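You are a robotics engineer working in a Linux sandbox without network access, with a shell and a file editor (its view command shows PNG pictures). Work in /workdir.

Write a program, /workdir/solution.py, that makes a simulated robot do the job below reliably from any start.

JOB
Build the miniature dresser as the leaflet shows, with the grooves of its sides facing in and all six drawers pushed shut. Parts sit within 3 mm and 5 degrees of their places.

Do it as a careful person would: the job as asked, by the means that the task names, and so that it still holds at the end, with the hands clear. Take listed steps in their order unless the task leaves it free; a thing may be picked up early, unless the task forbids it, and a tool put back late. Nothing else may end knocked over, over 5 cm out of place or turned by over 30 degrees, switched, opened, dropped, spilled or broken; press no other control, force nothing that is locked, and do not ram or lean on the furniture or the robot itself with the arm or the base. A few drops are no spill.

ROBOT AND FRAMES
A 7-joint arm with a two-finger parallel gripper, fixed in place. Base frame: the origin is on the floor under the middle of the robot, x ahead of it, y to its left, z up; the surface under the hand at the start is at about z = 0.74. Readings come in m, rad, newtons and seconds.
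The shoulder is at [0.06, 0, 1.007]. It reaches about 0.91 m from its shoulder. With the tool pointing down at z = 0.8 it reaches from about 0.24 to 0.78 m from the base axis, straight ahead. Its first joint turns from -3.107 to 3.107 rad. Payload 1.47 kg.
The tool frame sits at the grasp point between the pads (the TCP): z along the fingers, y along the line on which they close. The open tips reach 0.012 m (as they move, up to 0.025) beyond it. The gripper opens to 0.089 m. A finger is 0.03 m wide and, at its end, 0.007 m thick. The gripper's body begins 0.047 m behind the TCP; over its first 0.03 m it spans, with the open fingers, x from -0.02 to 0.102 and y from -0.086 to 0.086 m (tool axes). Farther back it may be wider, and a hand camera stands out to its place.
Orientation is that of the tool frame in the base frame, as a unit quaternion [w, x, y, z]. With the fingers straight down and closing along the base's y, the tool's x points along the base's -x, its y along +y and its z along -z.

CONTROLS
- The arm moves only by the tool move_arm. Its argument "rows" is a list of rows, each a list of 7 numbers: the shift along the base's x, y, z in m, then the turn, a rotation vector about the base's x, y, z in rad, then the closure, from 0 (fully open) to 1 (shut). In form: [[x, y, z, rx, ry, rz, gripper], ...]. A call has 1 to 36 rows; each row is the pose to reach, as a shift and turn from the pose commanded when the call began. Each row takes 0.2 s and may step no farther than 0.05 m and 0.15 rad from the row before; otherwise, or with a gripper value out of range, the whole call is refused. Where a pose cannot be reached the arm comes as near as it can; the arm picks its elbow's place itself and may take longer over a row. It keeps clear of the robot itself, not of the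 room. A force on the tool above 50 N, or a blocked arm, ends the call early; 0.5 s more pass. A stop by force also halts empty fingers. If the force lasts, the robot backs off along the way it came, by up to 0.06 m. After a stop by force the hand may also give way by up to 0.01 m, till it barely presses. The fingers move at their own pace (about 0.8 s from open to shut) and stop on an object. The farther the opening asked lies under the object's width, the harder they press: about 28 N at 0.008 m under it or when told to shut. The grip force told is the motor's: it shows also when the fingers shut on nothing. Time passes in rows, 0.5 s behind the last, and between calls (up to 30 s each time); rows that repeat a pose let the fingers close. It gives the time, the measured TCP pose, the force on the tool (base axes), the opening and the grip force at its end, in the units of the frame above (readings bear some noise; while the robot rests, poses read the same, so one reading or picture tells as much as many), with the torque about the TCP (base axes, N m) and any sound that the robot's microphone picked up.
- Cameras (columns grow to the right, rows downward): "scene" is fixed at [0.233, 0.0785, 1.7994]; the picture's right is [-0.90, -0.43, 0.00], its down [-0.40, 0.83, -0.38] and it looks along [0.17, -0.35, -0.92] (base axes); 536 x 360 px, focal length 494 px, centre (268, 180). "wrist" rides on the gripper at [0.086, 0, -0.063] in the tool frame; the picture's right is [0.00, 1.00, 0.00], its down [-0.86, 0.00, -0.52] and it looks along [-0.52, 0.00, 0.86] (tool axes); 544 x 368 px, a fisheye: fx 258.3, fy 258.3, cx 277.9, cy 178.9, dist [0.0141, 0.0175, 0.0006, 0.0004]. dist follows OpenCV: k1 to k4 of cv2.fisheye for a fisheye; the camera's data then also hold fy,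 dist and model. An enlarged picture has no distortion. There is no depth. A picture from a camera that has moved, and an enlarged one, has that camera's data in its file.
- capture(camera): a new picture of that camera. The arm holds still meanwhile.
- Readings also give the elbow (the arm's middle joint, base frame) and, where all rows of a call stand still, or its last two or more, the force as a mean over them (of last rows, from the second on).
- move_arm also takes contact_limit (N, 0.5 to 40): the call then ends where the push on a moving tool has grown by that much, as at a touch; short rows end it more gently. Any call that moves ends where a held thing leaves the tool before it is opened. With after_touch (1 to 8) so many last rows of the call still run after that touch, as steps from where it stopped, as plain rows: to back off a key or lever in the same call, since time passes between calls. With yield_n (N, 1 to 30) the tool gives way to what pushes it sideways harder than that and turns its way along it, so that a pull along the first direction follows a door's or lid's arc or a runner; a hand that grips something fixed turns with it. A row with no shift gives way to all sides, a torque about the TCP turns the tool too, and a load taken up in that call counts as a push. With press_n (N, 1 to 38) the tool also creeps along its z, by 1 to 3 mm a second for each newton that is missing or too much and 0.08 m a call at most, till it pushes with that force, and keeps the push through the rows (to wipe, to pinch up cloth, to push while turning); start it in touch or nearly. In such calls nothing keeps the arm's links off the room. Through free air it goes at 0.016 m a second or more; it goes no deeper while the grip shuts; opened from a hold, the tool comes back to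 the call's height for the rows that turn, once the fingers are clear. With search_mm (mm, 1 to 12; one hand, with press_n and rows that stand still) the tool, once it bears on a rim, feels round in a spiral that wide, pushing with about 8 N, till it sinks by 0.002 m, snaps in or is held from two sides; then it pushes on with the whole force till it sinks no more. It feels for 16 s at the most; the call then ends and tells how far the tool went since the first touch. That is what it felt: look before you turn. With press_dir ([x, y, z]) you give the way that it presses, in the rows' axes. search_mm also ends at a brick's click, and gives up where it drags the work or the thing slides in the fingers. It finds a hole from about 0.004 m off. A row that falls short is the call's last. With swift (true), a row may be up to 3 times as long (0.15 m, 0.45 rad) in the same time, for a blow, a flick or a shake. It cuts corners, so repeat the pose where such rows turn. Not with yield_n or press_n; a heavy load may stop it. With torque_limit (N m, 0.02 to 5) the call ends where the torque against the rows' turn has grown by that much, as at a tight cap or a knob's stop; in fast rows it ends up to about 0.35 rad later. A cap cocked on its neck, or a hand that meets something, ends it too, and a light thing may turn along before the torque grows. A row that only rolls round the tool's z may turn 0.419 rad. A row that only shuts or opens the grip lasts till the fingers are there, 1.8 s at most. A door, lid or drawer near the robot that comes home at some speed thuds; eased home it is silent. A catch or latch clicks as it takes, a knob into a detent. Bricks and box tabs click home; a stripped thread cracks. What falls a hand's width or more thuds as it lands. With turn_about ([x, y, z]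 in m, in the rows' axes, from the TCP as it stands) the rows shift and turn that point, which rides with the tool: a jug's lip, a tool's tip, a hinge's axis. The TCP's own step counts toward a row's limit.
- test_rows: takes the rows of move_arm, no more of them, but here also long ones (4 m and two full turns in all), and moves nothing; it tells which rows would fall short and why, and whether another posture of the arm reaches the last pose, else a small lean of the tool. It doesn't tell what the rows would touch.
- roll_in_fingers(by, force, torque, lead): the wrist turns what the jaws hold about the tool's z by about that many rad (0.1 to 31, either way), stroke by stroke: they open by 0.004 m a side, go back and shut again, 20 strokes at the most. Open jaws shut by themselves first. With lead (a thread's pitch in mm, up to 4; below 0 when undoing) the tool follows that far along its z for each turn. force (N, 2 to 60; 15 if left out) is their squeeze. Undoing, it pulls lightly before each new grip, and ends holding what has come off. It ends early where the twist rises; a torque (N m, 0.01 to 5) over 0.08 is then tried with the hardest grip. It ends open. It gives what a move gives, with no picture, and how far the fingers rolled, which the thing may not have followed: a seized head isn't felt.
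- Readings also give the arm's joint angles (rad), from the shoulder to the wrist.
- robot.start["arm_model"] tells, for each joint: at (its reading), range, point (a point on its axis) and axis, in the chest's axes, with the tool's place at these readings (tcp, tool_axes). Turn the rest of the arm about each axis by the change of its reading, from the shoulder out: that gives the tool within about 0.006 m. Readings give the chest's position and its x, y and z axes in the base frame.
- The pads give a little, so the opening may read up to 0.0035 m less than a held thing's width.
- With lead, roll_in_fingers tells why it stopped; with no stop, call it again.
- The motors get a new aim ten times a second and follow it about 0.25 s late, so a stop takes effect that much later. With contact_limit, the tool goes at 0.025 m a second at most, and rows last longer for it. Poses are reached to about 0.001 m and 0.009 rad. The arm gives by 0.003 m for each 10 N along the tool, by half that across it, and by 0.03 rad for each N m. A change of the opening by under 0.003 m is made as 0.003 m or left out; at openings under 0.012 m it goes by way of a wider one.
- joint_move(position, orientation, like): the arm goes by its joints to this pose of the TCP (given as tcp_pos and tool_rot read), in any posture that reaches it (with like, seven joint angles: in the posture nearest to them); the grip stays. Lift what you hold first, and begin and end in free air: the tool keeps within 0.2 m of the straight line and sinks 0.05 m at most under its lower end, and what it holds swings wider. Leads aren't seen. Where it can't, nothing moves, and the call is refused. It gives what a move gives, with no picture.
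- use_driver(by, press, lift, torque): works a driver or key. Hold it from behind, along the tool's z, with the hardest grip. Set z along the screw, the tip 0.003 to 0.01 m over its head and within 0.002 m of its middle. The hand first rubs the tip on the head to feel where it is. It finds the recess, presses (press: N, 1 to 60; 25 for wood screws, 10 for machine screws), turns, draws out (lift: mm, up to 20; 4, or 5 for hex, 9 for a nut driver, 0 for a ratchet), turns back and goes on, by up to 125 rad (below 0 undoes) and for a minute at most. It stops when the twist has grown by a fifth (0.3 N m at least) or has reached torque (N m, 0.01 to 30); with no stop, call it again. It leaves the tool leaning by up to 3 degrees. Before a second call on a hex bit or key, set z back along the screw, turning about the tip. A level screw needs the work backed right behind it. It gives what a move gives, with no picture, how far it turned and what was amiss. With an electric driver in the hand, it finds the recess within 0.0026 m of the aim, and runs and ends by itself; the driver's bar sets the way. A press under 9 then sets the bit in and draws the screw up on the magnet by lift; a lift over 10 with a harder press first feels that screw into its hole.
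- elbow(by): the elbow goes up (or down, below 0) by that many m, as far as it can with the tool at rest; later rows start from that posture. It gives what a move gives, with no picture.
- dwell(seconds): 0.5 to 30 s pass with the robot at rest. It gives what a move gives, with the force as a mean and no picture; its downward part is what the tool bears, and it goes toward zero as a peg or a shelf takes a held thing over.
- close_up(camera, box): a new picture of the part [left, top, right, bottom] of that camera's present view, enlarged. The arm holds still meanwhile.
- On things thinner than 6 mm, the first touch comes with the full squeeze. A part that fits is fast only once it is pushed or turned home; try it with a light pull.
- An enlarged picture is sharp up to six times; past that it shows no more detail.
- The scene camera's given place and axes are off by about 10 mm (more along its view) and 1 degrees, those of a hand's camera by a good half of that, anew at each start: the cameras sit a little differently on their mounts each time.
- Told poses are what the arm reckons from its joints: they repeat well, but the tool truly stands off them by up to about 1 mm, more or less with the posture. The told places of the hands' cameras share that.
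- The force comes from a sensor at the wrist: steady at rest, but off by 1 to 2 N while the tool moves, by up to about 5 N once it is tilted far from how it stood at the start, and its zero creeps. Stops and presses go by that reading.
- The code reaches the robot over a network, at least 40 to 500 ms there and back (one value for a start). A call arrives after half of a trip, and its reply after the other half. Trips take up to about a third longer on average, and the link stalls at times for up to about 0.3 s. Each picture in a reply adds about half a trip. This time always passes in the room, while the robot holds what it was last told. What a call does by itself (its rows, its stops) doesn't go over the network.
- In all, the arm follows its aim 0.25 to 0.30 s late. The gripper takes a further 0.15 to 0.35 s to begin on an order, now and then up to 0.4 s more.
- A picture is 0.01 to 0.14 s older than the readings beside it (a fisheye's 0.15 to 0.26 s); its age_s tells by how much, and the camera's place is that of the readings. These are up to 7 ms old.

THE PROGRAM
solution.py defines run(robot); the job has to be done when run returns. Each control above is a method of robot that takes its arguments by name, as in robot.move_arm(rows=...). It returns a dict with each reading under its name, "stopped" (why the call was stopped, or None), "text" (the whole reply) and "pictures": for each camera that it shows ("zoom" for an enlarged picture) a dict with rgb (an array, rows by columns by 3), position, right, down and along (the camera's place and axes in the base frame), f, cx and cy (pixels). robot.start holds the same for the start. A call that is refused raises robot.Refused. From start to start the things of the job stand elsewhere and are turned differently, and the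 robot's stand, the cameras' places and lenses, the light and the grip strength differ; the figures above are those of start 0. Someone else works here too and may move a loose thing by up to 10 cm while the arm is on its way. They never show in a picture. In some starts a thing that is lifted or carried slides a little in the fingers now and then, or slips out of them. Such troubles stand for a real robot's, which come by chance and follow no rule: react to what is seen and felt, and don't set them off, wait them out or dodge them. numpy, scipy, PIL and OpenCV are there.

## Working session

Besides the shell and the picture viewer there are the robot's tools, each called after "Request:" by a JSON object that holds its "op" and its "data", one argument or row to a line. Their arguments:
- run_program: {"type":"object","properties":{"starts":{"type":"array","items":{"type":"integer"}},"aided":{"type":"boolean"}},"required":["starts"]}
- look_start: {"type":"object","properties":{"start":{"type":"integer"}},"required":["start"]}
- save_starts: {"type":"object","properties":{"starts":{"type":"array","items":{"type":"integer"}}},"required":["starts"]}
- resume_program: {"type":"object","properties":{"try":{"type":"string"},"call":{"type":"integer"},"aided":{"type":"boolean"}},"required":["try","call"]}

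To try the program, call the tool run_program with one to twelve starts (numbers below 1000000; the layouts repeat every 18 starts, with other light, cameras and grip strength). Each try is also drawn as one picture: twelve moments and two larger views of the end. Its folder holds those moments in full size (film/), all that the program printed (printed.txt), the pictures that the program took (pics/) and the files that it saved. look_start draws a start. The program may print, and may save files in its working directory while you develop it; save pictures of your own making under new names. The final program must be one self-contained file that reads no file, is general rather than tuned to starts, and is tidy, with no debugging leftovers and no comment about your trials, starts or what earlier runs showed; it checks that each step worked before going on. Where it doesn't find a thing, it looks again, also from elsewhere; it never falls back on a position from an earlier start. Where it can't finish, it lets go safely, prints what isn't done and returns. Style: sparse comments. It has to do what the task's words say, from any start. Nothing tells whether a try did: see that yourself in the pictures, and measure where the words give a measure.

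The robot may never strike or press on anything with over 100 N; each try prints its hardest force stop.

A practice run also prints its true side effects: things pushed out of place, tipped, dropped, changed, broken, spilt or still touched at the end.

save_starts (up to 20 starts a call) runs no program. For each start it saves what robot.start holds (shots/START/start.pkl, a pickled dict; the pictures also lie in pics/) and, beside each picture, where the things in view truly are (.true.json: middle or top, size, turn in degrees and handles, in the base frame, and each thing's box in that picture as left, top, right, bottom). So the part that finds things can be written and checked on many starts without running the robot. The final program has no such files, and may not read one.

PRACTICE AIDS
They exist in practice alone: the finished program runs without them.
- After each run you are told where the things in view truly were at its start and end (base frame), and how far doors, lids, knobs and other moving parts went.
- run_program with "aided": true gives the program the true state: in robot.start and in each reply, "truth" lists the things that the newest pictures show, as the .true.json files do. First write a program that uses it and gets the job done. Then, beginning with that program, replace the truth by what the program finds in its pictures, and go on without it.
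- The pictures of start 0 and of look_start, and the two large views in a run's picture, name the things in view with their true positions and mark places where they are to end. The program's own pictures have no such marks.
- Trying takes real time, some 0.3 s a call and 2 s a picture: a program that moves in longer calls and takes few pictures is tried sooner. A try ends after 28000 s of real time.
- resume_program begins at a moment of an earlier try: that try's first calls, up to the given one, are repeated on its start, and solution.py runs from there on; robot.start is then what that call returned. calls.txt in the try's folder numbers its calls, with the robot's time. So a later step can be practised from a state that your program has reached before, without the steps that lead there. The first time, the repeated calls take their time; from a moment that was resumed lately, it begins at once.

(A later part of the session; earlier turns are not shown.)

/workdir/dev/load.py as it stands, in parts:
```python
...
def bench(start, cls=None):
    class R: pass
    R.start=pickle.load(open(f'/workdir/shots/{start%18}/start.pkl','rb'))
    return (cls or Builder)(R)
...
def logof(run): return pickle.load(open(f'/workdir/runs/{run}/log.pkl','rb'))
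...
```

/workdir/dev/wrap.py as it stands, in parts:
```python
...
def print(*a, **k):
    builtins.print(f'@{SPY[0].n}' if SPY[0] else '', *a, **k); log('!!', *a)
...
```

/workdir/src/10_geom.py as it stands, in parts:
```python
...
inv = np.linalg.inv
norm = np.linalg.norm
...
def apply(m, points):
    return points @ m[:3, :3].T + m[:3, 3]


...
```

```bash
cd /workdir && cat src/60_scout.py src/65_plan.py
```

```text
# ---------------------------------------------------------------- looking for the parts

class Scout(Bench):
    """Finds the base and the loose parts."""

    STATIONS = ([(x, 5) for x in (-340, -155, 30, 215, 400)] + [(x, -150) for x in (400, 215, 30, -155, -340)],
                [(x, y) for x, y in zip(np.linspace(-420, 460, 12), itertools.cycle((40, -190)))])

    def find_base(self):
        arm, template = self.arm, Template(BASE, UPRIGHT)
        room, start = shift(z=WORKTOP - TABLE), arm.pose
        self.floor = min(275, (start[2, 3] - room[2, 3]) / MM - 45)
        views = [View(self.robot.start["pictures"]["scene"]), arm.view(self.robot.start["pictures"]["wrist"])]
        for angle in (35, -35, 70, -70, 110, -110, 0):
            guesses = [g for v in views for g in Chart([v], room, ((-300, 860), (-860, 860)), 4).find(template, 2)]
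            for score, pose in sorted(guesses, key=lambda g: -g[0])[:3]:
                self.home = self.base.pose = pose
                if score > 0.28 and self.overlook(pose[:3, 3], 420) and self.confirm_base(template):
                    self.floor = ABOVE_ALL
                    return
            shoulder = frame(pos=arm.chain.shoulder)
            self.visit([shoulder @ turn("z", angle) @ inv(shoulder) @ start])
            views = [View(self.robot.capture(camera="scene")["pictures"]["scene"]), arm.look()]
        raise Trouble("the dresser's base wasn't found")

    def confirm_base(self, template):
        view = self.arm.look_at(self.base.corners, 50)
        pose = Chart([view], self.home, ((-160, 160), (-160, 160))).find(template, 1)[0][1]
        fits = [self.measure(Part(self.base.kind, pose @ turn("z", angle)), [view], (2, 2, 5, 0.5, 0.5, 1.5))
                for angle in (0, 180)]
        best = max(fits, key=lambda f: f.support)
        if best.support > 0.68:
            self.home = self.base.pose = level(best.pose)
        return best.support > 0.68

    def find_dresser(self, slot):
        """Looks for the dresser round its last place, in case it has been pushed away."""
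        if not self.overlook(self.base.centre, 380):
            return
        view, was = self.arm.look_at(self.base.corners, 120), self.site
        topped = any(p.kind.name == "top" for p in self.built)
        template = Template(TOP, UPRIGHT, HEIGHT - BOARD) if topped else Template(BASE, UPRIGHT)
        fits = []
        for pose in [was] + [pose for _, pose in Chart([view], was, ((-130, 130), (-130, 130))).find(template, 3)]:
            self.follow(pose if pose[:3, 0] @ was[:3, 0] > 0 else pose @ turn("z", 180))
            fits.append(self.match(view, slot))
        best = max(fits, key=lambda f: f.support)
        self.follow(best.pose if best.support > 0.5 else was)

    def survey(self, spots):
        views = []
        for x, y in spots:
            if self.overlook(apply(self.home, np.array([x, y, BOARD]) * MM), 310):
                if self.arm.opening < 85:
                    self.arm.grip(89)
                views.append(self.arm.look())
        return views

    def get_bearings(self, views):
        """Learns the board's hue in this light, and where the foot of the leaflet's white sheet stands."""
        board = np.random.default_rng(0).uniform(DECK.points.min(axis=0), DECK.points.max(axis=0), (500, 3))
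        self.board_hue = np.median(self.hues(self.base, board, views), axis=0)
        x, y = np.meshgrid(np.arange(-400, 400, 4.0), np.arange(100, 170, 2.0))
        points, votes = apply(self.home, np.stack([x, y, 0 * x + TABLE], axis=-1).reshape(-1, 3) * MM), 0
        for view in views:
            pixels = view.project(points).reshape(*x.shape, 2)
            _, green, blue = np.moveaxis(view.sample(pixels) + 4, -1, 0)
            white = (np.log(green / blue) < self.board_hue[1] - 0.12) & (green > 45)
            votes = votes + view.within(pixels) * np.where(white, 1, -1)
        columns = (votes > 0).sum(axis=0) > 1
        xs, feet = x[0, columns], y[(votes > 0).argmax(axis=0)[columns], 0]
        if len(xs) > 80:
            slope, foot = theilslopes(feet, xs, method="joint")[:2]
            xs = xs[np.abs(feet - foot - slope * xs) < 5]
            if np.ptp(xs) > 400:
                self.leaflet = leaflet(xs[0] - 10, xs[-1] + 10, (foot + slope * xs).min() - 4)

    # ------------------------------------------------------------ judging a guess

    def hues(self, part, points, views):
        """The hues that the views show at these points of a part."""
        colours = [np.zeros((0, 3))]
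        for view in views:
            seen = apply(inv(view.pose) @ part.pose, points)
            pixels = view.pixels(seen)
            shown = view.within(pixels)
            for body, pose in self.covers(view, part):
                back = inv(pose)
                shown &= ~body.hides(back[:3, 3], apply(back, seen))
            if shown.any():
                colours.append(view.sample(pixels[shown, None])[:, 0])
        return -np.diff(np.log(np.vstack(colours) + 4), axis=1)

    def likeness(self, part, views):
        """How well the part's picture agrees with its wood, from 0 to 1."""
        middle, doubt = part.kind.wood
        off = (self.hues(part, part.kind.shape.core, views) - self.board_hue - middle) / doubt
        return np.exp(-0.5 * (off ** 2).sum(axis=1)).sum() / max(1, len(off))

    def judge(self, part, views):
        """Fits a guess to the views, allowing for a tilt if need be, and gives its quality."""
        views = part.shown_in(views)
        if not views:
            return 0.0
        fit = widen(lambda sigma: self.measure(part, views, sigma), (2, 2, 2, 2, 2, 3), (0.65, 0.08, (2, 2, 3, 9, 9, 3)))
        part.pose = fit.pose
        return (fit.support + fit.balance) / 2 * min(1.0, 0.5 + self.likeness(part, views))

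    def identify(self, part, views, margin=0.0):
        """Makes the part whichever of its look-alikes the views bear out best. True if it stays as it was."""
        kind, pose, options = part.kind, part.pose, []
        for part.kind, turned in itertools.product(kind.twins, kind.turns):
            part.pose = pose @ turned
            fit = self.measure(part, views, (1.2, 1.2, 1.2, 1.5, 1.5, 1.5))
            unchanged = part.kind is kind and any(np.allclose(turned, same) for same in kind.same)
            options.append((fit.evidence + margin * unchanged, unchanged, part.kind, fit.pose))
        _, unchanged, part.kind, part.pose = max(options, key=lambda o: o[0])
        return unchanged

    def inspect(self, part, views, doubtful):
        """Adds the views that a guess lacks: both faces of what stands on edge, a closer one of what is in doubt."""
        thin = part.pose[:3, np.argmin(part.kind.shape.high - part.kind.shape.low)]
        for normal in (thin, -thin) if abs(thin[2]) < 0.5 else ():
            rays = [v.pose[:3, 3] - part.centre for v in part.shown_in(views, 0.9)]
            if not any(0.28 < normal @ ray / norm(ray) < 0.7 for ray in rays):
                x, y, _ = normal @ self.home[:3, :3]
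                if self.visit(self.vantage(part.centre, 280, np.arctan2(x, -y) / DEG + swing, tilt - 31)
                              for tilt in (26, 18) for swing in (20, -20, 45, -45)):
                    views.append(self.arm.look_at(part.corners, 50))
        if doubtful and self.overlook(part.centre, 260):
            views.append(self.arm.look_at(part.corners, 25))

    # ------------------------------------------------------------ searching

    def lacking(self, kind):
        return sum(p.kind is kind for p in self.parts) < kind.count

    def overlaps(self, part):
        core = apply(part.pose, part.kind.shape.core)
        return any(np.mean([s.depth(apply(inv(other.pose), core)) < 2 * MM for s in other.kind.shape.solids], axis=1)
                   .sum() > 0.2 for other in [self.base] + self.parts if norm(other.centre - part.centre) < 0.1)

    def search(self, views, area):
        """Adds the parts that are lacking, as far as the views show them in the area."""
        chart = Chart(views, self.home, area, 2.5)
        for rests in (slice(0, 1), slice(1, None)):
            guesses = [Part(kind, pose) for kind in KINDS.values() if self.lacking(kind)
                       for rest in kind.rests[rests] for _, pose in chart.find(Template(kind.bulk, *rest), 20)]
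            guesses = [(self.judge(part, views), part) for part in guesses
                       if not self.overlaps(part) and self.likeness(part, views) > 0.3]
            for quality, part in sorted(guesses, key=lambda g: -g[0]):
                if quality < 0.38 or self.overlaps(part) or not any(map(self.lacking, part.kind.twins)):
                    continue
                self.inspect(part, views, quality < 0.56)
                self.identify(part, part.shown_in(views))
                if self.lacking(part.kind) and self.judge(part, views) > 0.47:
                    self.parts.append(part)

    def review(self, count, centre=None):
        """Looks round a place, then everywhere, until it is known where so many parts lie."""
        self.floor, rounds = ABOVE_ALL, list(self.STATIONS)
        if centre is not None:
            x, y, _ = apply(inv(self.home), centre) / MM
            rounds.insert(0, [(x - 65, y + 40), (x + 65, y + 40), (x, y - 70)])
            rounds = [np.clip(spots + self.dice.normal(0, 12, np.shape(spots)), (-440, -210), (480, 50))
                      for spots in rounds]
        for spots in rounds:
            views = self.survey(spots)
            if not views:
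                continue
            if self.board_hue is None:
                self.get_bearings(views)
            for part in self.loose:
                if part.shown_in(views, 0.95) and self.judge(part, views) < 0.45:
                    self.parts.remove(part)
            low, high = np.clip([np.min(spots, axis=0) - 150, np.max(spots, axis=0) + 150], (-560, -270), (580, 150))
            self.search(views, list(zip(low, high)))
            if len(self.parts) >= count:
                break
        self.floor = TABLE


# ---------------------------------------------------------------- choosing how to take and bring a part

class Pick:
    """A way to take a part: its pose (of those that look alike), the grasp, and the room at each finger."""

    def __init__(self, part, pose, grasp, room, cost):
        self.part, self.pose, self.grasp, self.room, self.cost = part, pose, grasp, room, cost
        self.tool, self.joints, self.hold = pose @ grasp.pose, None, inv(grasp.pose)


Way = collections.namedtuple("Way", "joints cost stop")


def tight(clearance):
    return max(0.0, 5 - clearance) ** 2 / 8


class Planner(Scout):
    def strain(self, poses):
        """A posture that carries the tool through these poses, with its cost; None if there is none."""
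        best = None
        for first in self.arm.chain.postures(poses[0]):
            path = [first] + [self.arm.chain.solve(pose, first) for pose in poses[1:]]
            if all(q is not None and apart(q, first) < 1.2 for q in path):
                cost = 0.15 * apart(first, self.arm.joints) + max(
                    abs(q[2]) + 2 * max(0, 0.9 - q[3]) + 2 * max(0, q[3] - 2.7) + 2 * max(0, abs(q[6]) - 2.7) for q in path)
                if best is None or cost < best.cost:
                    best = Way(first, cost, 0)
        return best

    def way_in(self, slot, part, grasp, need):
        """How to fit a part that is held like this; None if it can't be done."""
        cloud, first = self.cloud(part), self.site @ slot.approach @ grasp.pose
        shut, wide = Hand.at(grasp.width), Hand.at(grasp.width + 8)
        for stop in slot.stops:
            last = self.site @ slot.at(stop) @ grasp.pose
            coming = [between(first, last, s) for s in (0, 0.5, 1)]
            leaving = coming if slot.slides else [last @ shift(z=-back) for back in (0, 15, 35)]
            clear = min(self.clearance(hand, pose, cloud) for hand, poses in ((shut, coming), (wide, leaving))
                        for pose in poses)
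            way = self.strain([first, last, shift(z=25) @ first]) if clear > need else None
            if way:
                return Way(way.joints, way.cost + tight(clear) + 0.1 * (stop - slot.stops[0]), stop)
        return None

    def way_down(self, part, pose, grasp):
        """How to set down a part that is held like this; None if it can't be done."""
        cloud, tool = self.cloud(part), pose @ grasp.pose
        clear = min(self.clearance(Hand.at(grasp.width + more), tool @ shift(z=-back), cloud)
                    for more, back in ((0, 0), (8, 0), (8, 25)))
        return self.strain([shift(z=25) @ tool, tool, tool @ shift(z=-STANDOFF)]) if clear > 0.8 else None

    def raised(self, part, pose, grasp):
        """The grasp, moved up until the fingers clear what the part lies on; None if too little is left to hold."""
        rise = 1.7 - self.clearance(Hand.at(grasp.width), pose @ grasp.pose, np.zeros((0, 3)))
        if rise <= 0:
            return grasp
        moved = inv(pose) @ shift(z=rise) @ pose @ grasp.pose
        x, y, z = apply(inv(moved), part.kind.shape.points).T / MM
        held = (np.abs(x) < 14) & (y > grasp.width / 2 - 1.5) & (np.abs(z - tip(grasp.width) + 10) < 9)
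        return Grasp(moved, grasp.width, grasp.cost + rise / 10) if held.sum() >= 5 else None

    def picks(self, part, grasps):
        """The ways to take this part with a clear hand, whether in reach or not."""
        cloud, others = self.cloud(), self.cloud(part)
        for same, grasp in itertools.product(part.kind.same, grasps):
            pose = part.pose @ same
            grasp = (pose @ grasp.pose)[2, 2] < -0.6 and self.raised(part, pose, grasp)
            if not grasp:
                continue
            tool = pose @ grasp.pose
            clear, room = max((min(self.clearance(Hand.at(grasp.width + 2 * room), tool @ shift(z=-back), cloud)
                                   for back in (0, 25)), room) for room in (9, 7, 5, 3.5))
            clear = min(clear, self.clearance(Hand.at(grasp.width), tool, others))
            if clear > 1.5 and self.clearance(Hand.at(grasp.width + 4), tool, cloud) > 1:
                eye = (tool @ shift(z=-STANDOFF) @ CAMERA)[:3, 3]
                failures = sum(gap(tool, other)[0] < 8 and gap(tool, other)[1] < 4 for other in self.failed)
                yield Pick(part, pose, grasp, room, grasp.cost + tight(clear) + 2 * self.hidden(part, eye) + 2 * failures)

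    def hidden(self, part, eye):
        points = apply(part.pose, part.kind.shape.skin[::7])
        hidden = np.zeros(len(points), bool)
        for other in [self.base] + self.parts:
            if other is not part and norm(other.centre - part.centre) < 0.2:
                back = inv(other.pose)
                hidden |= other.kind.shape.hides(apply(back, eye), apply(back, points))
        return hidden.mean()

    def choose(self, picks, onward):
        """The cheapest pick in reach for which there is a way onward."""
        best = None
        for pick in sorted(picks, key=lambda p: p.cost):
            if best and pick.cost >= best.cost:
                break
            way = self.strain([pick.tool @ shift(z=-STANDOFF), pick.tool, shift(z=25) @ pick.tool])
            then = way and onward(pick)
            if then:
                pick.joints, pick.cost = way.joints, pick.cost + way.cost + then.cost
                best = pick if best is None or pick.cost < best.cost else best
        return best

    def blockers(self, slot, grasp=None):
        """The loose parts that lie where a part would come in, or the hand that holds it so."""
        bodies = [(slot.kind.bulk, pose) for pose in (slot.approach, slot.at(slot.stroke))]
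        if grasp and slot.slides:
            bodies += [(Hand.at(grasp.width + 8), pose @ grasp.pose) for pose in (slot.approach, slot.at(slot.stops[0]))]
        return [p for p in self.loose if any(
            body.distance(apply(inv(self.site @ pose) @ p.pose, p.kind.bulk.skin)) < 5 for body, pose in bodies)]

    def plan(self, slot, parts):
        blockers = self.blockers(slot)
        picks = [pick for part in parts if all(b is part for b in blockers) for pick in self.picks(part, slot.kind.grasps)]
        need = 0.5 - 0.8 * min(self.setbacks, 3)
        return self.choose(picks, lambda pick: self.way_in(slot, pick.part, pick.grasp, need))

    def free_places(self, part):
        """Spots on the open board, the handiest first."""
        taken = apply(inv(self.home), np.vstack([self.cloud(part)] + self.holders))[:, :2] / MM
        spots = np.array([(x, y) for x in range(-360, 391, 15) for y in range(-185, 61, 15) if abs(x) > 135 or y < -165])
        room = cKDTree(taken).query(spots)[0] - part.kind.bulk.radius / MM
        points = apply(self.home, np.c_[spots, 0 * room] * MM)
        cost = (8 * np.abs(norm(points[:, :2] - self.arm.chain.shoulder[:2], axis=1) - 0.48) + (45 - room).clip(0) / 20
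                + norm(points - part.centre, axis=1))
        found = []
        for k in np.argsort(cost):
            if room[k] > 14 and len(found) < 6 and all(norm(spots[k] - other) > 50 for other in found):
                found.append(spots[k])
        return found

    def plan_move(self, slot, part):
        """A pick and a new resting pose from which the part is easier to fit, or is out of the way."""
        picks, was = list(self.picks(part, HANDLES[part.kind])), part.pose
        upness = max((was @ same)[2, 2] for same in part.kind.same)
        rests = [rot for rot, lift in part.kind.rests if lift == 0 and rot[2, 2] > min(0.9, upness + 0.5)]
        for rot, spot in itertools.product(rests, self.free_places(part) if picks else ()):
            goals = []
            for yaw in range(0, 360, 30):
                part.pose = self.home @ shift(*spot) @ turn("z", yaw) @ resting(part.kind.bulk, rot)
                if part.kind is not slot.kind or rot[2, 2] < 0.9:
                    goals.append((gap(was, part.pose)[1], part.pose))
                elif later := self.choose(self.picks(part, slot.kind.grasps), lambda pick: Way(None, 0, 0)):
                    goals.append((later.cost, part.pose))
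            part.pose = was
            for _, goal in sorted(goals, key=lambda g: g[0]):
                if pick := self.choose(map(copy.copy, picks), lambda p: self.way_down(part, goal, p.grasp)):
                    return pick, goal
        return None
```

```bash
cd /workdir && cat src/30_vision.py src/35_search.py; cat dev/wrap.py; cat dev/resume.py; cat dev/show.sh
```

```text
# ---------------------------------------------------------------- pictures

class View:
    """A picture with its camera's pose in the base frame and, for the wrist camera, the tool's."""

    def __init__(self, picture, tool=None, opening=0.0):
        self.rgb, self.tool, self.opening = picture["rgb"], tool, opening
        self.f, self.centre = picture["f"], np.array([picture["cx"], picture["cy"]]) - 0.5
        self.fisheye = np.array(picture["dist"]) if picture.get("model") == "fisheye" else None
        rot = Rotation.from_matrix(np.c_[picture["right"], picture["down"], picture["along"]]).as_matrix()
        self.told = self.pose = frame(rot, picture["position"])
        self.size = np.array(self.rgb.shape[1::-1])
        self.smooth = cv2.GaussianBlur(self.rgb.astype(np.float32), (0, 0), 0.7)

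    def mounted(self, error):
        """The camera's pose once the error of its mount (tool frame) is allowed for."""
        return self.tool @ error @ inv(self.tool) @ self.told

    def pixels(self, points):
        """Pixels of points given in the camera's frame."""
        if self.fisheye is None:
            return points[:, :2] / points[:, 2:].clip(1e-3) * self.f + self.centre
        r = norm(points[:, :2], axis=1).clip(1e-9)
        t = np.arctan2(r, points[:, 2])
        t = t * (1 + sum(k * t ** (2 * i + 2) for i, k in enumerate(self.fisheye)))
        return points[:, :2] * (t / r)[:, None] * self.f + self.centre

    def project(self, points):
        return self.pixels(apply(inv(self.pose), np.atleast_2d(points)))

    def within(self, pixels, margin=3):
        ok = ((pixels > margin) & (pixels < self.size - 1 - margin)).all(axis=-1)
        if self.fisheye is not None:
            ok &= norm(pixels - self.centre, axis=-1) < 1.05 * self.f
        return ok

    def sample(self, pixels):
        flat = pixels.reshape(pixels.shape[0], -1, 2).astype(np.float32)
        colours = cv2.remap(self.smooth, flat, None, cv2.INTER_LINEAR, borderMode=cv2.BORDER_REPLICATE)
        return colours.reshape(*pixels.shape[:-1], 3)


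class Trace:
    """The visible edge pieces of a shape in one view, with the picture's edges found across each."""

    def __init__(self, view, shape, seen_from, covers, reach):
        self.view, self.reach = view, reach
        eye = inv(seen_from)[:3, 3]
        pixels = view.pixels(apply(seen_from, shape.points))
        step = view.pixels(apply(seen_from, shape.points + MM * shape.along)) - pixels
        scale = norm(step, axis=1)
        stride = np.round(7 / scale.clip(0.3)).clip(1).astype(int)
        index = np.flatnonzero((shape.rank % stride == 0) & (scale > 0.25) & view.within(pixels))
        index = index[~shape.hides(eye, shape.points[index])]
        for other, seen in covers:
            back = inv(seen)
            index = index[~other.hides(back[:3, 3], apply(back @ seen_from, shape.points[index]))]
        self.points, self.pixels = shape.points[index], pixels[index]
        self.group = shape.group[index]
        tangent = step[index] / scale[index, None]
        self.normal = tangent[:, ::-1] * [-1, 1]
        beyond = np.einsum("nkd,nd->nk", shape.around[index], self.points - eye).argmax(axis=1)
        outline = ~shape.wood[index, beyond]
        self.weight = np.where(outline, 1.0, np.interp(shape.bend[index], (20, 28, 50, 55), (0.02, 0.35, 0.35, 0.6)))
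        self.weight *= np.where(shape.wood[index].mean(axis=1) > 0.5, 0.4, 1.0)
        self.weight *= np.minimum(1, (shape.length * scale)[index] / 5)
        apart = self.pixels[:, None] - self.pixels
        in_line = (np.abs((apart * self.normal).sum(axis=2)) < 1.5) & (np.abs(self.normal @ self.normal.T) > 0.97)
        self.weight /= (in_line * (1 - norm(apart, axis=2) / 7).clip(0)).sum(axis=1).clip(1)
        self.pull = self.weight * shape.stress[self.group]
        self.strength = self.place = np.zeros((0, 2 * reach + 1))
        if len(index):
            self.scan(tangent, np.minimum(3.0, 0.5 * (scale * stride)[index]))

    def scan(self, tangent, half):
        offsets = np.arange(-self.reach - 2, self.reach + 3)
        grid = (self.pixels[:, None, None] + offsets[:, None, None] * self.normal[:, None, None]
                + np.linspace(-1, 1, 5)[:, None] * (tangent * half[:, None])[:, None, None])
        colour = self.view.sample(grid).mean(axis=2)
        slope = norm(colour[:, 2:] - colour[:, :-2], axis=2)
        level = (colour[:, 2:] + colour[:, :-2]).mean(axis=2) / 2
        left, mid, right = slope[:, :-2], slope[:, 1:-1], slope[:, 2:]
        contrast = (mid - 1.5).clip(0) / (level[:, 1:-1] + 25)
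        peak = (mid > left) & (mid >= right) & self.view.within(grid[:, 2:-2, 2], 1)
        self.strength = peak * contrast ** 2 / (contrast ** 2 + 0.09 ** 2)
        self.place = offsets[2:-2] + peak * 0.5 * (right - left) / (2 * mid - left - right).clip(1e-6)

    def offsets(self, seen_from):
        return ((self.view.pixels(apply(seen_from, self.points)) - self.pixels) * self.normal).sum(axis=1)


class Fit:
    """Fits parameters to pictures. Each sight is (view, shape, parameters -> pose in the camera, covers)."""

    def __init__(self, sights, sigma, start=None, search=True):
        self.sights, self.sigma = sights, np.asarray(sigma, float)
        self.d = np.zeros(len(self.sigma)) if start is None else np.array(start, float)
        self.support = self.balance = self.evidence = 0.0
        if search and self.trace(None):
            self.search()
            if self.trace(6):
                self.search(0.25)
        for widths in ((2.5, 1.8, 1.3), (1.3, 1.0, 0.8, 0.8)):
            if self.trace(7):
                for width in widths:
                    self.refine(width)

    def trace(self, reach):
        """Looks across the edges as they now lie, and takes their motion as linear in the parameters."""
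        traces, rates = [], []
        nudges = 0.01 * np.diag(self.sigma)
        if reach is None:
            if not self.trace(1):
                return False
            reach = int(np.clip(3 * np.percentile(norm(self.rate, axis=1), 90), 6, 90))
        for view, shape, seen_from, covers in self.sights:
            t = Trace(view, shape, seen_from(self.d), covers, reach)
            traces.append(t)
            rates.append(np.transpose([t.offsets(seen_from(self.d + n)) for n in nudges]) * 100)
        self.traces, self.reach, self.rate, self.at = traces, reach, np.vstack(rates), self.d / self.sigma
        self.strength, self.place, self.weight, self.pull, self.group = (
            np.concatenate(column) for column in zip(*((t.strength, t.place, t.weight, t.pull, t.group) for t in traces)))
        self.count = len(self.weight)
        return self.count >= 8

    def table(self, width):
        """For each edge piece and offset, how well a picture edge bears it out."""
        best = self.strength.copy()
        for k in range(1, int(2.5 * width) + 1):
            fade = np.exp(-0.5 * (k / width) ** 2)
            best[:, k:] = np.maximum(best[:, k:], fade * self.strength[:, :-k])
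            best[:, :-k] = np.maximum(best[:, :-k], fade * self.strength[:, k:])
        return np.pad(best * self.pull[:, None], ((0, 0), (1, 1))).astype(np.float32)

    def search(self, size=1.0):
        """Random search that narrows down on several of its best guesses at once."""
        rng = np.random.default_rng(0)
        rows = np.arange(0, self.count, 1 + self.count // 350)
        rate, n = self.rate[rows], len(self.at)
        gain, axes = np.linalg.eigh(rate.T @ rate / len(rows))
        pixels = np.sqrt(gain.clip(1e-9))
        width = max(1.0, min(self.reach / 8, size * pixels.max() / 2.5))
        steps = np.minimum(1.3 * size, self.reach / 2 / pixels)
        seeds, each = self.at[None], 6000
        while True:
            guesses = seeds[:, None] + (rng.normal(size=(len(seeds), each, n)) * steps) @ axes.T
            guesses = np.vstack([seeds, guesses.reshape(-1, n)])
            cells = np.rint((guesses - self.at) @ rate.T).astype(int).clip(-self.reach - 1, self.reach + 1)
            score = self.table(width)[rows, cells + self.reach + 1].sum(axis=1) / self.pull[rows].sum()
            order = np.argsort(0.004 * (guesses ** 2).sum(axis=1) - score)[:300]
            seeds = guesses[order[:1]]
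            for g in guesses[order]:
                if len(seeds) < 10 and norm((seeds - g) @ axes * pixels, axis=1).min() > 1.5 * width:
                    seeds = np.vstack([seeds, g])
            if width < 0.8:
                break
            steps, each, width = np.minimum(0.7 * size, 0.8 * width / pixels), 350, 0.75 * width
        self.d = seeds[0] * self.sigma

    def refine(self, width):
        x = self.d / self.sigma
        miss = self.place - (self.rate @ (x - self.at))[:, None]
        vote = self.strength * np.exp(-0.5 * (miss / width) ** 2)
        best = np.arange(self.count), vote.argmax(axis=1)
        miss, vote = miss[best], vote[best]
        w = vote * self.pull / 2.0 ** 2
        information = self.rate.T @ (self.rate * w[:, None]) + np.eye(len(x))
        self.d = (x + np.linalg.solve(information, self.rate.T @ (w * miss) - x)) * self.sigma
        self.support = float(vote @ self.weight / self.weight.sum())
        self.evidence = float((np.sqrt(vote) - 0.4) @ self.weight)
        votes, totals = (np.bincount(self.group, w, 3) for w in (vote * self.weight, self.weight))
        self.balance = float(np.exp(np.log((votes + 0.5) / (totals + 3)).mean()))


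def widen(fit, sigma, *stages):
    """Fits with narrow doubt, then with that of each stage (below, margin, sigma) if the support is below its mark.

    A wider fit is kept only if it does better by the margin.
    """
    best = fit(sigma)
    for below, margin, wider in stages:
        if best.support < below and (other := fit(wider)).support > best.support + margin:
            best = other
    return best


# ---------------------------------------------------------------- finding things

def resting(shape, rot, lift=0.0):
    """The pose of a shape that rests with this turn on the board, or this far (mm) above it."""
    x, y, _ = apply(rot, shape.middle)
    return frame(pos=(-x, -y, (BOARD + lift) * MM - apply(rot, shape.corners)[:, 2].min())) @ rot


class Template:
    """A resting shape's edges as seen from above, in three groups by their direction."""

    LAYER = 4.5

    def __init__(self, shape, rot, lift=0.0):
        self.rest = resting(shape, rot, lift)
        eyes = [apply(inv(self.rest), np.array([0.13 * np.cos(a), 0.13 * np.sin(a), 0.33])) for a in np.arange(8) * 0.785]
        index = np.flatnonzero((shape.rank % (6 if shape.radius > 0.05 else 5) == 0) & (shape.bend > 40))
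        seen = np.mean([~shape.hides(eye, shape.points[index]) for eye in eyes], axis=0)
        seen *= np.where(shape.wood[index].mean(axis=1) > 0.5, 0.4, 1.0)
        index, seen = index[seen > 0.3], seen[seen > 0.3]
        points, along = apply(self.rest, shape.points[index]) / MM, shape.along[index] @ rot[:3, :3].T
        self.upright = np.abs(along[:, 2]) > 0.8
        layer = (points[:, 2] - BOARD) / self.LAYER
        self.layer = np.rint(np.where(self.upright, 4 * np.rint(layer / 4), layer)).astype(int)
        self.points, self.angle = points[:, :2], np.arctan2(along[:, 1], along[:, 0])
        self.group = np.abs(along).argmax(axis=1)
        totals = np.bincount(self.group, seen, 3)
        self.weight, self.power = seen / totals[self.group], np.sqrt(totals) / np.sqrt(totals).sum()
        self.radius = norm(self.points, axis=1).max()


class Chart:
    """The edges of several views laid onto level planes over an area (mm, in the frame `home`)."""

    def __init__(self, views, home, area, pitch=2.0):
        self.views, self.home, self.pitch, self.layers = views, home, pitch, {}
        self.xs, self.ys = (np.arange(a, b, pitch) for a, b in area)
        self.tensors = [self.tensor(view) for view in views]

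    def tensor(self, view):
        """For each pixel: how surely it lies on an edge, times the edge's direction; and whether it counts."""
        height = view.pose[2, 3] - self.home[2, 3]
        scale = view.f * MM * max(0.5, -view.pose[2, 2]) / height
        light = np.log(view.smooth + 25)
        gx, gy = (cv2.Sobel(light, cv2.CV_32F, *order, scale=0.25) for order in ((1, 0), (0, 1)))
        tensor = np.dstack([(a * b).mean(axis=2) for a, b in ((gx, gx), (gx, gy), (gy, gy))])
        tensor /= tensor[..., :1] + tensor[..., 2:] + 0.07 ** 2
        tensor = cv2.GaussianBlur(tensor, (0, 0), max(0.4, 0.45 * self.pitch * scale))
        valid = view.within(np.dstack(np.meshgrid(*map(np.arange, view.size)))).astype(np.uint8)
        for solid in Hand.at(view.opening).shown.solids if view.tool is not None else ():
            outline = view.project(apply(view.tool, solid.points)).clip(-3000, 3000).astype(np.int32)
            cv2.fillConvexPoly(valid, cv2.convexHull(outline), 0)
        return np.dstack([tensor, cv2.erode(valid, np.ones((7, 7)))]).astype(np.float32)

    def layer(self, index):
        """Evidence at one height: for level edges (two maps, by twice their angle) and for upright ones."""
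        if index not in self.layers:
            x, y = np.meshgrid(self.xs, self.ys)
            points = np.stack([x, y, 0 * x + BOARD + index * Template.LAYER], axis=-1) * MM
            total, count = np.zeros((3, *x.shape), np.float32), 0.1
            for view, tensor in zip(self.views, self.tensors):
                pixels = view.project(apply(self.home, points.reshape(-1, 3))).reshape(*x.shape, 2)
                pixels = pixels.clip(-1e4, 1e4).astype(np.float32)
                a, b, c, valid = np.moveaxis(cv2.remap(tensor, pixels, None, cv2.INTER_LINEAR), -1, 0)
                (uy, vy), (ux, vx) = (np.moveaxis(np.gradient(pixels, axis=k), -1, 0) for k in (0, 1))
                xx, xy, yy = (a * p * r + b * (p * s + q * r) + c * q * s
                              for p, q, r, s in ((ux, vx, ux, vx), (ux, vx, uy, vy), (uy, vy, uy, vy)))
                gain = valid * (a + c) / (xx + yy + 1e-9)
                cos, sin = (yy - xx) * gain, -2 * xy * gain
                eye = apply(inv(self.home), view.pose[:3, 3]) / MM
                ray = 2 * np.arctan2(y - eye[1], x - eye[0])
                total += [cos, sin, cos * np.cos(ray) + sin * np.sin(ray)]
                count = count + valid
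            self.layers[index] = (total / count).astype(np.float32)
        return self.layers[index]

    def find(self, template, count):
        """The best places for a template, as (score, pose)."""
        edge = int(template.radius / self.pitch) + 2
        maps = {k: np.pad(self.layer(k), ((0, 0), (edge, edge), (edge, edge))) for k in set(template.layer)}
        rows, columns = len(self.ys), len(self.xs)
        best, yaws = np.full((rows, columns), -1, np.float32), np.zeros((rows, columns))
        for yaw in np.linspace(0, 2 * np.pi, 4 * int(template.radius / self.pitch + 1), endpoint=False):
            rot = np.array([[np.cos(yaw), -np.sin(yaw)], [np.sin(yaw), np.cos(yaw)]])
            cells = np.rint(template.points @ rot.T / self.pitch).astype(int) + edge
            angle = 2 * (template.angle + yaw)
            gains = np.c_[np.cos(angle), np.sin(angle), 0 * angle]
            gains = np.where(template.upright[:, None], [0, 0, 1], gains) * template.weight[:, None]
            sums = np.zeros((3, rows, columns), np.float32)
            for (i, j), layer, gain, group in zip(cells, template.layer, gains, template.group):
                for k in np.flatnonzero(np.abs(gain) > 0.1 * np.abs(gain).max()):
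                    cv2.scaleAdd(maps[layer][k, j:j + rows, i:i + columns], gain[k], sums[group], sums[group])
            score = np.exp(np.tensordot(template.power.astype(np.float32), np.log(sums.clip(0.01)), 1))
            yaws[score > best] = yaw
            best = np.maximum(best, score)
        found = []
        for _ in range(count):
            j, i = np.unravel_index(best.argmax(), best.shape)
            pose = self.home @ shift(self.xs[i], self.ys[j]) @ turn("z", yaws[j, i] / DEG) @ template.rest
            found.append((float(best[j, i]), pose))
            cv2.circle(best, (int(i), int(j)), int(22 / self.pitch), -1, -1)
        return found




# ---- development only
import time, pickle, os, traceback, builtins
np.set_printoptions(precision=2, suppress=True, linewidth=250)
RESUME = None; LOG = []; SPY = [None]; COUNT = [0]; FITS = {}; MARKS = {}; SAVE = [True]
def log(*a):
    if SPY[0] is None: return
    with open('log.txt', 'a') as f: builtins.print(*a, file=f)
def print(*a, **k):
    builtins.print(f'@{SPY[0].n}' if SPY[0] else '', *a, **k); log('!!', *a)
class Spy:
    def __init__(self, robot):
        self.r, self.start, self.Refused, self.n, self.truth = robot, robot.start, robot.Refused, 0, robot.start.get('truth')
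        self.pics, self.clock = 0, 0
    def __getattr__(self, name):
        f = getattr(self.r, name)
        def call(**k):
            r = f(**k); self.n += 1; self.clock = r.get('clock', self.clock)
            if r.get('truth') is not None and r.get('pictures'): self.truth = r['truth']
            if r.get('pictures'):
                self.pics += 1
                for p in r['pictures'].values(): p['index'] = self.pics
            if 'tcp_pos' in r and (name != 'dwell' or r['stopped']):
                log(f"  [{self.n}] {name} rows={len(k.get('rows', []))} lim={k.get('contact_limit')} t={r['clock']:.1f} p={np.array(r['tcp_pos'])*1000} F={np.array(r['wrist_force'])} w={r['gripper_width']*1000:.1f} q={np.array(r['joint angles'])} {('STOP ' + r['stopped']) if r['stopped'] else ''}")
            if 'tcp_pos' in r:
                extra = [l for l in r['text'].splitlines() if l.split(':')[0] not in r]
                if extra: log('       TEXT', extra)
            return r
        return call
def overlay(fit, tag):
    ims = {}
    for (view, shape, seen, covers), t in zip(fit.sights, getattr(fit, 'traces', [])):
        im = ims.setdefault(id(view), np.ascontiguousarray(view.rgb[..., ::-1]))
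        for p in view.pixels(apply(seen(fit.d), t.points)):
            cv2.circle(im, tuple(np.int32(p * 16)), 14, (0, 255, 0), -1, cv2.LINE_AA, 4)
    for k, im in enumerate(ims.values()):
        cv2.putText(im, f'{tag} {fit.support:.2f}', (4, 530), 0, 0.6, (0, 255, 255), 2)
        cv2.imwrite(f'fit_{COUNT[0]:03d}_{k}.jpg', im, [1, 80])
_fit = Bench.fit
def fit_logged(self, parts, views, pivot, sigma, shape=None):
    f = _fit(self, parts, views, pivot, sigma, shape)
    if not SAVE[0] or SPY[0] is None: return f
    COUNT[0] += 1
    tag = parts[0].kind.name + ('+' if len(parts) > 1 else '') + (' held' if parts[0] is self.held else '')
    log(f"  fit {COUNT[0]} @{SPY[0].n} {tag}: d={f.d[:3]/MM}{f.d[3:6]/DEG} sup={f.support:.2f} bal={f.balance:.2f} ev={f.evidence:.0f} n={f.count}")
    overlay(f, tag)
    FITS[COUNT[0]] = dict(world=world(self), parts=[([self.base] + self.parts).index(p) if p in [self.base] + self.parts else (p.kind.name, p.pose) for p in parts],
                          views=[(v.index, v.tool, v.opening, v.pose) for v in views], pivot=pivot, sigma=sigma, shape=next((n for n in ('bulk', 'front') if shape is getattr(parts[0].kind, n)), None), d=f.d)
    return f
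Bench.fit = fit_logged
def world(b):
    return dict(home=b.home, site=b.site, done=[SLOTS.index(s) for s in b.done], mount=b.arm.mount, hold=b.hold, held=b.parts.index(b.held) if b.held in b.parts else None, hue=b.board_hue, holders=b.holders, leaflet=b.leaflet.points / MM,
                parts=[(p.kind.name, p.pose, SLOTS.index(p.slot) if p.slot else None) for p in b.parts], closure=b.arm.closure, aim=b.arm.aim)
def restore(b, w):
    b.home, b.arm.mount, b.hold, b.parts, b.board_hue, b.holders = w['home'], w['mount'], w['hold'], [], w['hue'], w['holders']
    b.place = b.base.pose = w.get('site', w['home'])
    b.done = {SLOTS[k] for k in w.get('done', [s for _, _, s in w['parts'] if s is not None])}
    for name, pose, slot in w['parts']:
        b.parts.append(Part(KINDS[name], pose)); b.parts[-1].slot = None if slot is None else SLOTS[slot]
    p = w['leaflet']; b.leaflet = leaflet(p[:, 0].min(), p[:, 0].max(), p[:, 1].min())
    b.held = None if w['held'] is None else b.parts[w['held']]
    b.arm.closure, b.arm.aim = w['closure'], w['aim']
_vi = View.__init__
def view_init(self, picture, *a, **k):
    _vi(self, picture, *a, **k); self.index = picture.get('index', 0)
View.__init__ = view_init
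def brief(b, p):
    m = inv(b.home) @ p.pose; return f'{p.kind.name}{np.round(apply(m, p.kind.shape.middle) / MM)}{np.round(rotvec(m) / DEG)}'
def traced(cls, name, before=None, after=None, quiet=False):
    f = getattr(cls, name)
    def g(self, *a, **k):
        if SPY[0] is None: return f(self, *a, **k)
        if before: before(self, *a, **k)
        old = SAVE[0]; SAVE[0] = old and not quiet
        try: r = f(self, *a, **k)
        finally: SAVE[0] = old
        if after: after(self, r, *a, **k)
        return r
    setattr(cls, name, g)
def dump(): pickle.dump(dict(fits=FITS, marks=MARKS, reviews=REVIEWS), open('log.pkl', 'wb'))
REVIEWS = []
def mark(b, slot):
    MARKS[SPY[0].n] = world(b); log(f'== {slot.name} mark {SPY[0].n} t={SPY[0].clock:.0f}')
traced(Builder, 'step', before=mark)
traced(Builder, 'take', before=lambda b, p: log('  take', brief(b, p.part), f'cost {p.cost:.2f} room {p.room} g', np.round(p.grasp.pose[:3, 3] / MM), np.round(p.grasp.pose[:3, 2], 2), p.joints))
traced(Builder, 'make_room', before=lambda b, s: print('make room', s.name))
traced(Builder, 'set_down', before=lambda b, p, *a: log('  set down', (inv(b.home) @ p)[:3, 3] / MM))
traced(Builder, 'push_in', after=lambda b, r, s, stop: log(f'  pushed in: out {r:.2f} stop {stop}'))
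traced(Builder, 'examine', after=lambda b, r, p: log(f'  EXAMINED {p.slot.name} out {r[0]:.1f} {r[1]} site', (inv(b.home) @ b.site)[:2, 3] / MM, f'{rotvec(inv(b.home) @ b.site)[2] / DEG:.1f}'))
traced(Builder, 'gauge', after=lambda b, r, s: log(f'  gauge {r} {b.standing(s).min():.1f} {b.standing(s).max():.1f}'))
traced(Builder, 'back_out', before=lambda b, s, c: print('back out', s.name, c))
traced(Bench, 'route', after=lambda b, r, *a: log(f'  route slack {r[0]:.2f} z {(r[1][0][2, 3] - b.home[2, 3]) / MM if r[1] else 0:.0f}'))
traced(Scout, 'judge', quiet=True, after=lambda b, r, p, v: r > 0.38 and log(f'    judge {brief(b, p)} {r:.2f} views {len(p.shown_in(v))} like {b.likeness(p, v):.2f}'))
traced(Scout, 'identify', quiet=True, after=lambda b, r, p, v, *a: log(f'    identify {brief(b, p)} same={r}'))
traced(Scout, 'search', before=lambda b, v, a: REVIEWS.append(dict(world=world(b), area=a)),
       after=lambda b, r, v, a: (REVIEWS[-1].update(views=[(x.index, x.tool, x.opening, x.pose) for x in v], after=world(b)), log('  FOUND', len(b.parts), *(brief(b, p) for p in b.loose))))
traced(Scout, 'get_bearings', after=lambda b, r, v: log('  bearings', b.board_hue, b.leaflet.points.min(axis=0) / MM, b.leaflet.points.max(axis=0) / MM))
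traced(Bench, 'calibrate', after=lambda b, f: log('  calib', b.arm.mount[:3, 3] / MM, rotvec(b.arm.mount) / DEG, b.home[:3, 3] / MM, rotvec(b.home) / DEG))
traced(Arm, 'repose', before=lambda a, j: np.abs(j - a.joints).max() > 0.3 and log('   planned', j))
traced(Arm, 'move', after=lambda a, r, *l, **k: r and (gap(a.aim, a.pose)[0] > 1.3 or gap(a.aim, a.pose)[1] > 0.7) and log('   OFF', (a.pose - a.aim)[:3, 3] / MM, gap(a.aim, a.pose)[1]))
def true_pose(t):
    name = t['name'].split()[-1]; P = frame(pos=t['centre']) @ turn('z', t['yaw'])
    if name == 'back': P = P @ turn('x', 3)
    return Part(KINDS[name], P @ frame(pos=-KINDS[name].bulk.middle))
def from_truth(b, truth):
    for t in truth:
        p = true_pose(t)
        if all(norm(p.centre - q.centre) > 0.02 for q in b.parts): b.parts.append(p)
def base_from_truth(truth):
    for name, off in (('dresser top', (175, 155)), ('gallery rail', (335, 137)), ('dresser divider', (215, 52))):
        for t in truth:
            if t['name'] == name: return frame(pos=(*t['centre'][:2], 0.769)) @ turn('z', t['yaw']) @ shift(*off)
_run = run
def run(robot):
    spy = SPY[0] = Spy(robot)
    if RESUME:
        spy.start = {**spy.start, **spy.dwell(seconds=0.5)}; spy.start['pictures'] = spy.capture(camera='wrist')['pictures']
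        Builder.prepare = lambda b: restore(b, pickle.loads(RESUME))
    if 'main' in globals(): Builder.assemble = main
    try: _run(spy)
    except Exception: print(traceback.format_exc()[-700:])
    print('t', spy.clock); dump()
_withdraw = Builder.withdraw
def withdraw(b):
    print('drift', (inv(b.home) @ b.site)[:2, 3] / MM, f'{rotvec(inv(b.home) @ b.site)[2] / DEG:.1f}'); _withdraw(b)
Builder.withdraw = withdraw
import sys,pickle
run,call=sys.argv[1],int(sys.argv[2])
w=pickle.load(open(f'/workdir/runs/{run}/log.pkl','rb'))['marks'][call]
open('/workdir/solution.py','a').write(f'\nRESUME = {pickle.dumps(w)!r}\n')
#!/bin/bash
# usage: show.sh RUN "pattern" N
grep -m1 -A$3 -- "$2" /workdir/runs/$1/log.txt | sed 's/ q=\[[^]]*\]//; s/ bal=.*//; s/move_arm rows=/mv/; s/lim=None //; s/  */ /g' | cut -c1-${4:-170}
```

```bash
cd /workdir && cat tmp/final_depth.py; cat dev/load.py; ls runs | tail -32 | tr '\n' ' '; ls runs/019_start73 | grep -v fit_ | head -20
```

```text
from dev.load import *
import re,sys
for run in sys.argv[1:]:
    fits=logof(run)['fits']; ks=[k for k,F in fits.items() if len(F['parts'])>4][-6:]
    res={}
    for k in ks:
        b,parts,vs,F=case(run,k)
        f=b.fit(parts,vs,F['pivot'],F['sigma']); place=f.motion@b.site
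        for p in b.built: p.pose=f.motion@p.pose
        for p in b.parts:
            if p.slot and p.slot.slides:
                p.pose=place@p.slot.seat@shift(y=1.2)
                if p.shown_in(vs,0.3):
                    g=b.measure(p,vs,(0.3,1.2,0.2,0.1,0.1,0.3),p.kind.front)
                    if g.support>0.62: res.setdefault(p.slot.name,[]).append((inv(place)@g.pose)[1,3]/MM+3)
    print(run[4:],' '.join(f"{np.median(res[s.name]):+.1f}" if s.name in res else '  ? ' for s in SLOTS if s.slides))
import sys,pickle,json,time,glob,functools
sys.path.insert(0,'/workdir')
from solution import *
import solution
from PIL import Image
@functools.cache
def files(run):
    fs=[f for f in sorted(glob.glob(f'/workdir/runs/{run}/pics/*.png'),key=lambda f:int(f.split('/')[-1].split('_')[0])) if '/000_' not in f and f.count('.')==1]
    if 'RESUME = b' in open(f'/workdir/runs/{run}/solution.py').read(): fs=fs[next(i for i,f in enumerate(fs) if '_wrist' in f):]
    return fs
def pic(run,index):
    f=files(run)[index-1]; d=json.load(open(f[:-4]+'.json')); d['rgb']=np.array(Image.open(f).convert('RGB')); d['file']=f; return d
def views(run, items):
    vs=[]
    for index,tool,opening,pose in items:
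        p=pic(run,index); v=View(p,tool,opening); v.pose=pose; v.file=p['file']; vs.append(v)
    return vs
def bench(start, cls=None):
    class R: pass
    R.start=pickle.load(open(f'/workdir/shots/{start%18}/start.pkl','rb'))
    return (cls or Builder)(R)
@functools.cache
def logof(run): return pickle.load(open(f'/workdir/runs/{run}/log.pkl','rb'))
def case(run,k):
    F=logof(run)['fits'][k]; b=bench(int(run.split('start')[1])); restore(b,F['world']); vs=views(run,F['views'])
    parts=[([b.base]+b.parts)[p] if isinstance(p,int) else Part(KINDS[p[0]],p[1]) for p in F['parts']]
    return b,parts,vs,F
def draw(fits, view, colours=((0,255,0),(0,0,255),(255,200,0)), gamma=0.7):
    im=(255*(np.ascontiguousarray(view.rgb[...,::-1])/255)**gamma).astype(np.uint8)
    for fit,c in zip(fits,colours):
        for (v,shape,seen,covers),t in zip(fit.sights,getattr(fit,'traces',[])):
            if v is view:
                for p,w in zip(v.pixels(apply(seen(fit.d),t.points)),t.weight):
                    if w>0.05: cv2.circle(im,tuple(np.int32(p*16)),12,c,-1,cv2.LINE_AA,4)
    cv2.putText(im,' '.join(f'{f.support:.2f}' for f in fits),(4,530),0,0.6,(0,255,255),2)
    return im
def sheet(ims,cols,out='tmp/m.png',scale=1.0):
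    ims=list(ims)+[0*ims[0]]*(-len(ims)%cols)
    m=np.vstack([np.hstack(ims[i:i+cols]) for i in range(0,len(ims),cols)]); cv2.imwrite(out,cv2.resize(m,None,fx=scale,fy=scale,interpolation=cv2.INTER_AREA))
013_start21 013_start22 013_start26 013_start31 014_start36 014_start40 014_start44 014_start46 014_start49 014_start51 015_start0 016_start54 016_start61 017_start61 018_start72 018_start75 018_start78 018_start81 018_start84 018_start87 019_start73 019_start74 019_start76 019_start77 019_start79 019_start80 019_start82 019_start83 019_start85 019_start86 019_start88 019_start89 calls.txt
film
film.png
log.pkl
log.txt
pics
printed.txt
solution.py
```

```bash
cd /workdir && python3 tmp/final_depth.py 019_start{73,76,77,79,80,82,83,85,86,88,89} 2>&1 | tail -12; cat shots/0/pics/000_scene.true.json | head -c 900; echo; python3 - <<'E'
from dev.load import *
for s in (72,73,74,75,76,77,78,79,80,81,82,83,84,85,86,87,88,89):
    run=glob.glob(f'runs/01[89]_start{s}')[0][5:]
    w=list(logof(run)['marks'].values())[-1]
    b=bench(s); h=w['home']; d=h[:2,3]-b.arm.chain.shoulder[:2]
    print(s,(h[:3,3]*1000).round(), 'dist',round(norm(d)*1000),'shoulder in D',(apply(inv(h),b.arm.chain.shoulder)*1000).round())
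E
```

```text
 start73 +1.3 +1.3 +2.0 +2.1 -0.1 -0.1 +0.2 +0.0 -0.4 -0.8
 start76 +1.3 +1.1 +2.2 +2.0 -0.9 -0.4 -0.5 -1.0 -0.9 -0.3
 start77 +1.2 +1.3 +1.9 +1.9 +0.1 -0.5 +0.4 +0.3 -0.4 -0.4
 start79 +1.2 +1.2 +1.9 +2.0 -0.1 -0.8 -0.9 -1.1 -0.6 -1.2
 start80 +1.5 +1.1 +2.3 +2.4 -0.7 +0.3 -0.2 -0.1 +0.3 -0.1
 start82 +1.3 +1.3 +2.0 +1.9 +0.2 -0.4 +0.0 -0.3 -0.7 -0.8
 start83 +1.1 +0.9 +1.7 +1.8 -0.5 -0.3 +0.1 +0.2 -1.3 -0.2
 start85 +1.3 +1.3 +2.2 +2.2 -0.5 -0.9 -0.7 -0.8 -1.0 -1.3
 start86 +0.3 -0.6 +1.9 +2.1 -0.6 -0.9 -0.8 -0.9 -1.1 -1.6
 start88 +1.0 +1.3 +1.9 +1.9 -1.0 -1.0 -1.4 -0.7 -1.5 -0.1
 start89 +1.0 +1.0 +0.5 +1.6   ?  -0.4   ?  +0.1 -0.2 -1.8
{"time_s": 0.0, "things": [{"name": "dresser side", "centre": [0.506, -0.152, 0.805], "size": [0.008, 0.048, 0.113], "yaw": -135.0, "tilt": 0, "foot_top_z": [0.749, 0.862], "box": [197, 198, 212, 233]}, {"name": "dresser divider", "centre": [0.552, -0.106, 0.805], "size": [0.01, 0.048, 0.113], "yaw": -135.0, "tilt": 0, "foot_top_z": [0.749, 0.862], "box": [166, 208, 184, 243]}, {"name": "dresser side", "centre": [0.597, -0.06, 0.805], "size": [0.008, 0.048, 0.113], "yaw": 45.0, "tilt": 0, "foot_top_z": [0.749, 0.862], "box": [135, 218, 154, 252]}, {"name": "dresser back", "centre": [0.652, -0.129, 0.8], "size": [0.13, 0.004, 0.102], "yaw": -135.0, "tilt": 3, "foot_top_z": [0.749, 0.851], "box": [104, 181, 174, 215]}, {"name": "dresser top", "centre": [0.45, -0.062, 0.762], "size": [0.144, 0.058, 0.009], "yaw": -135.0, "tilt": 0, "foot_top_z": [0.758, 0.767], "box": [173, 246, 246, 295]},
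 72 [ 436. -296.  769.] dist 479 shoulder in D [  56. -475.  238.]
 73 [367. 509. 769.] dist 594 shoulder in D [ 146. -576.  238.]
 74 [468. 201. 769.] dist 455 shoulder in D [ 199. -409.  238.]
 75 [260. 544. 767.] dist 580 shoulder in D [ 238. -529.  241.]
 76 [467. 100. 768.] dist 419 shoulder in D [  97. -408.  239.]
 77 [366. 509. 768.] dist 595 shoulder in D [ 142. -577.  239.]
 78 [401. 472. 769.] dist 582 shoulder in D [  94. -575.  238.]
 79 [467.  50. 769.] dist 410 shoulder in D [  50. -407.  238.]
 80 [437. 508. 768.] dist 632 shoulder in D [  89. -626.  239.]
 81 [365. 507. 769.] dist 592 shoulder in D [ 148. -573.  238.]
 82 [367. 437. 768.] dist 534 shoulder in D [  92. -526.  239.]
 83 [366. 508. 769.] dist 593 shoulder in D [ 143. -576.  238.]
 84 [330. 473. 770.] dist 545 shoulder in D [ 145. -525.  237.]
 85 [468.  49. 768.] dist 411 shoulder in D [  49. -408.  239.]
 86 [401. 472. 769.] dist 582 shoulder in D [  92. -575.  239.]
 87 [472. 472. 769.] dist 627 shoulder in D [  43. -625.  238.]
 88 [467.  49. 770.] dist 410 shoulder in D [  54. -407.  237.]
 89 [331. 472. 769.] dist 544 shoulder in D [ 143. -525.  238.]
```

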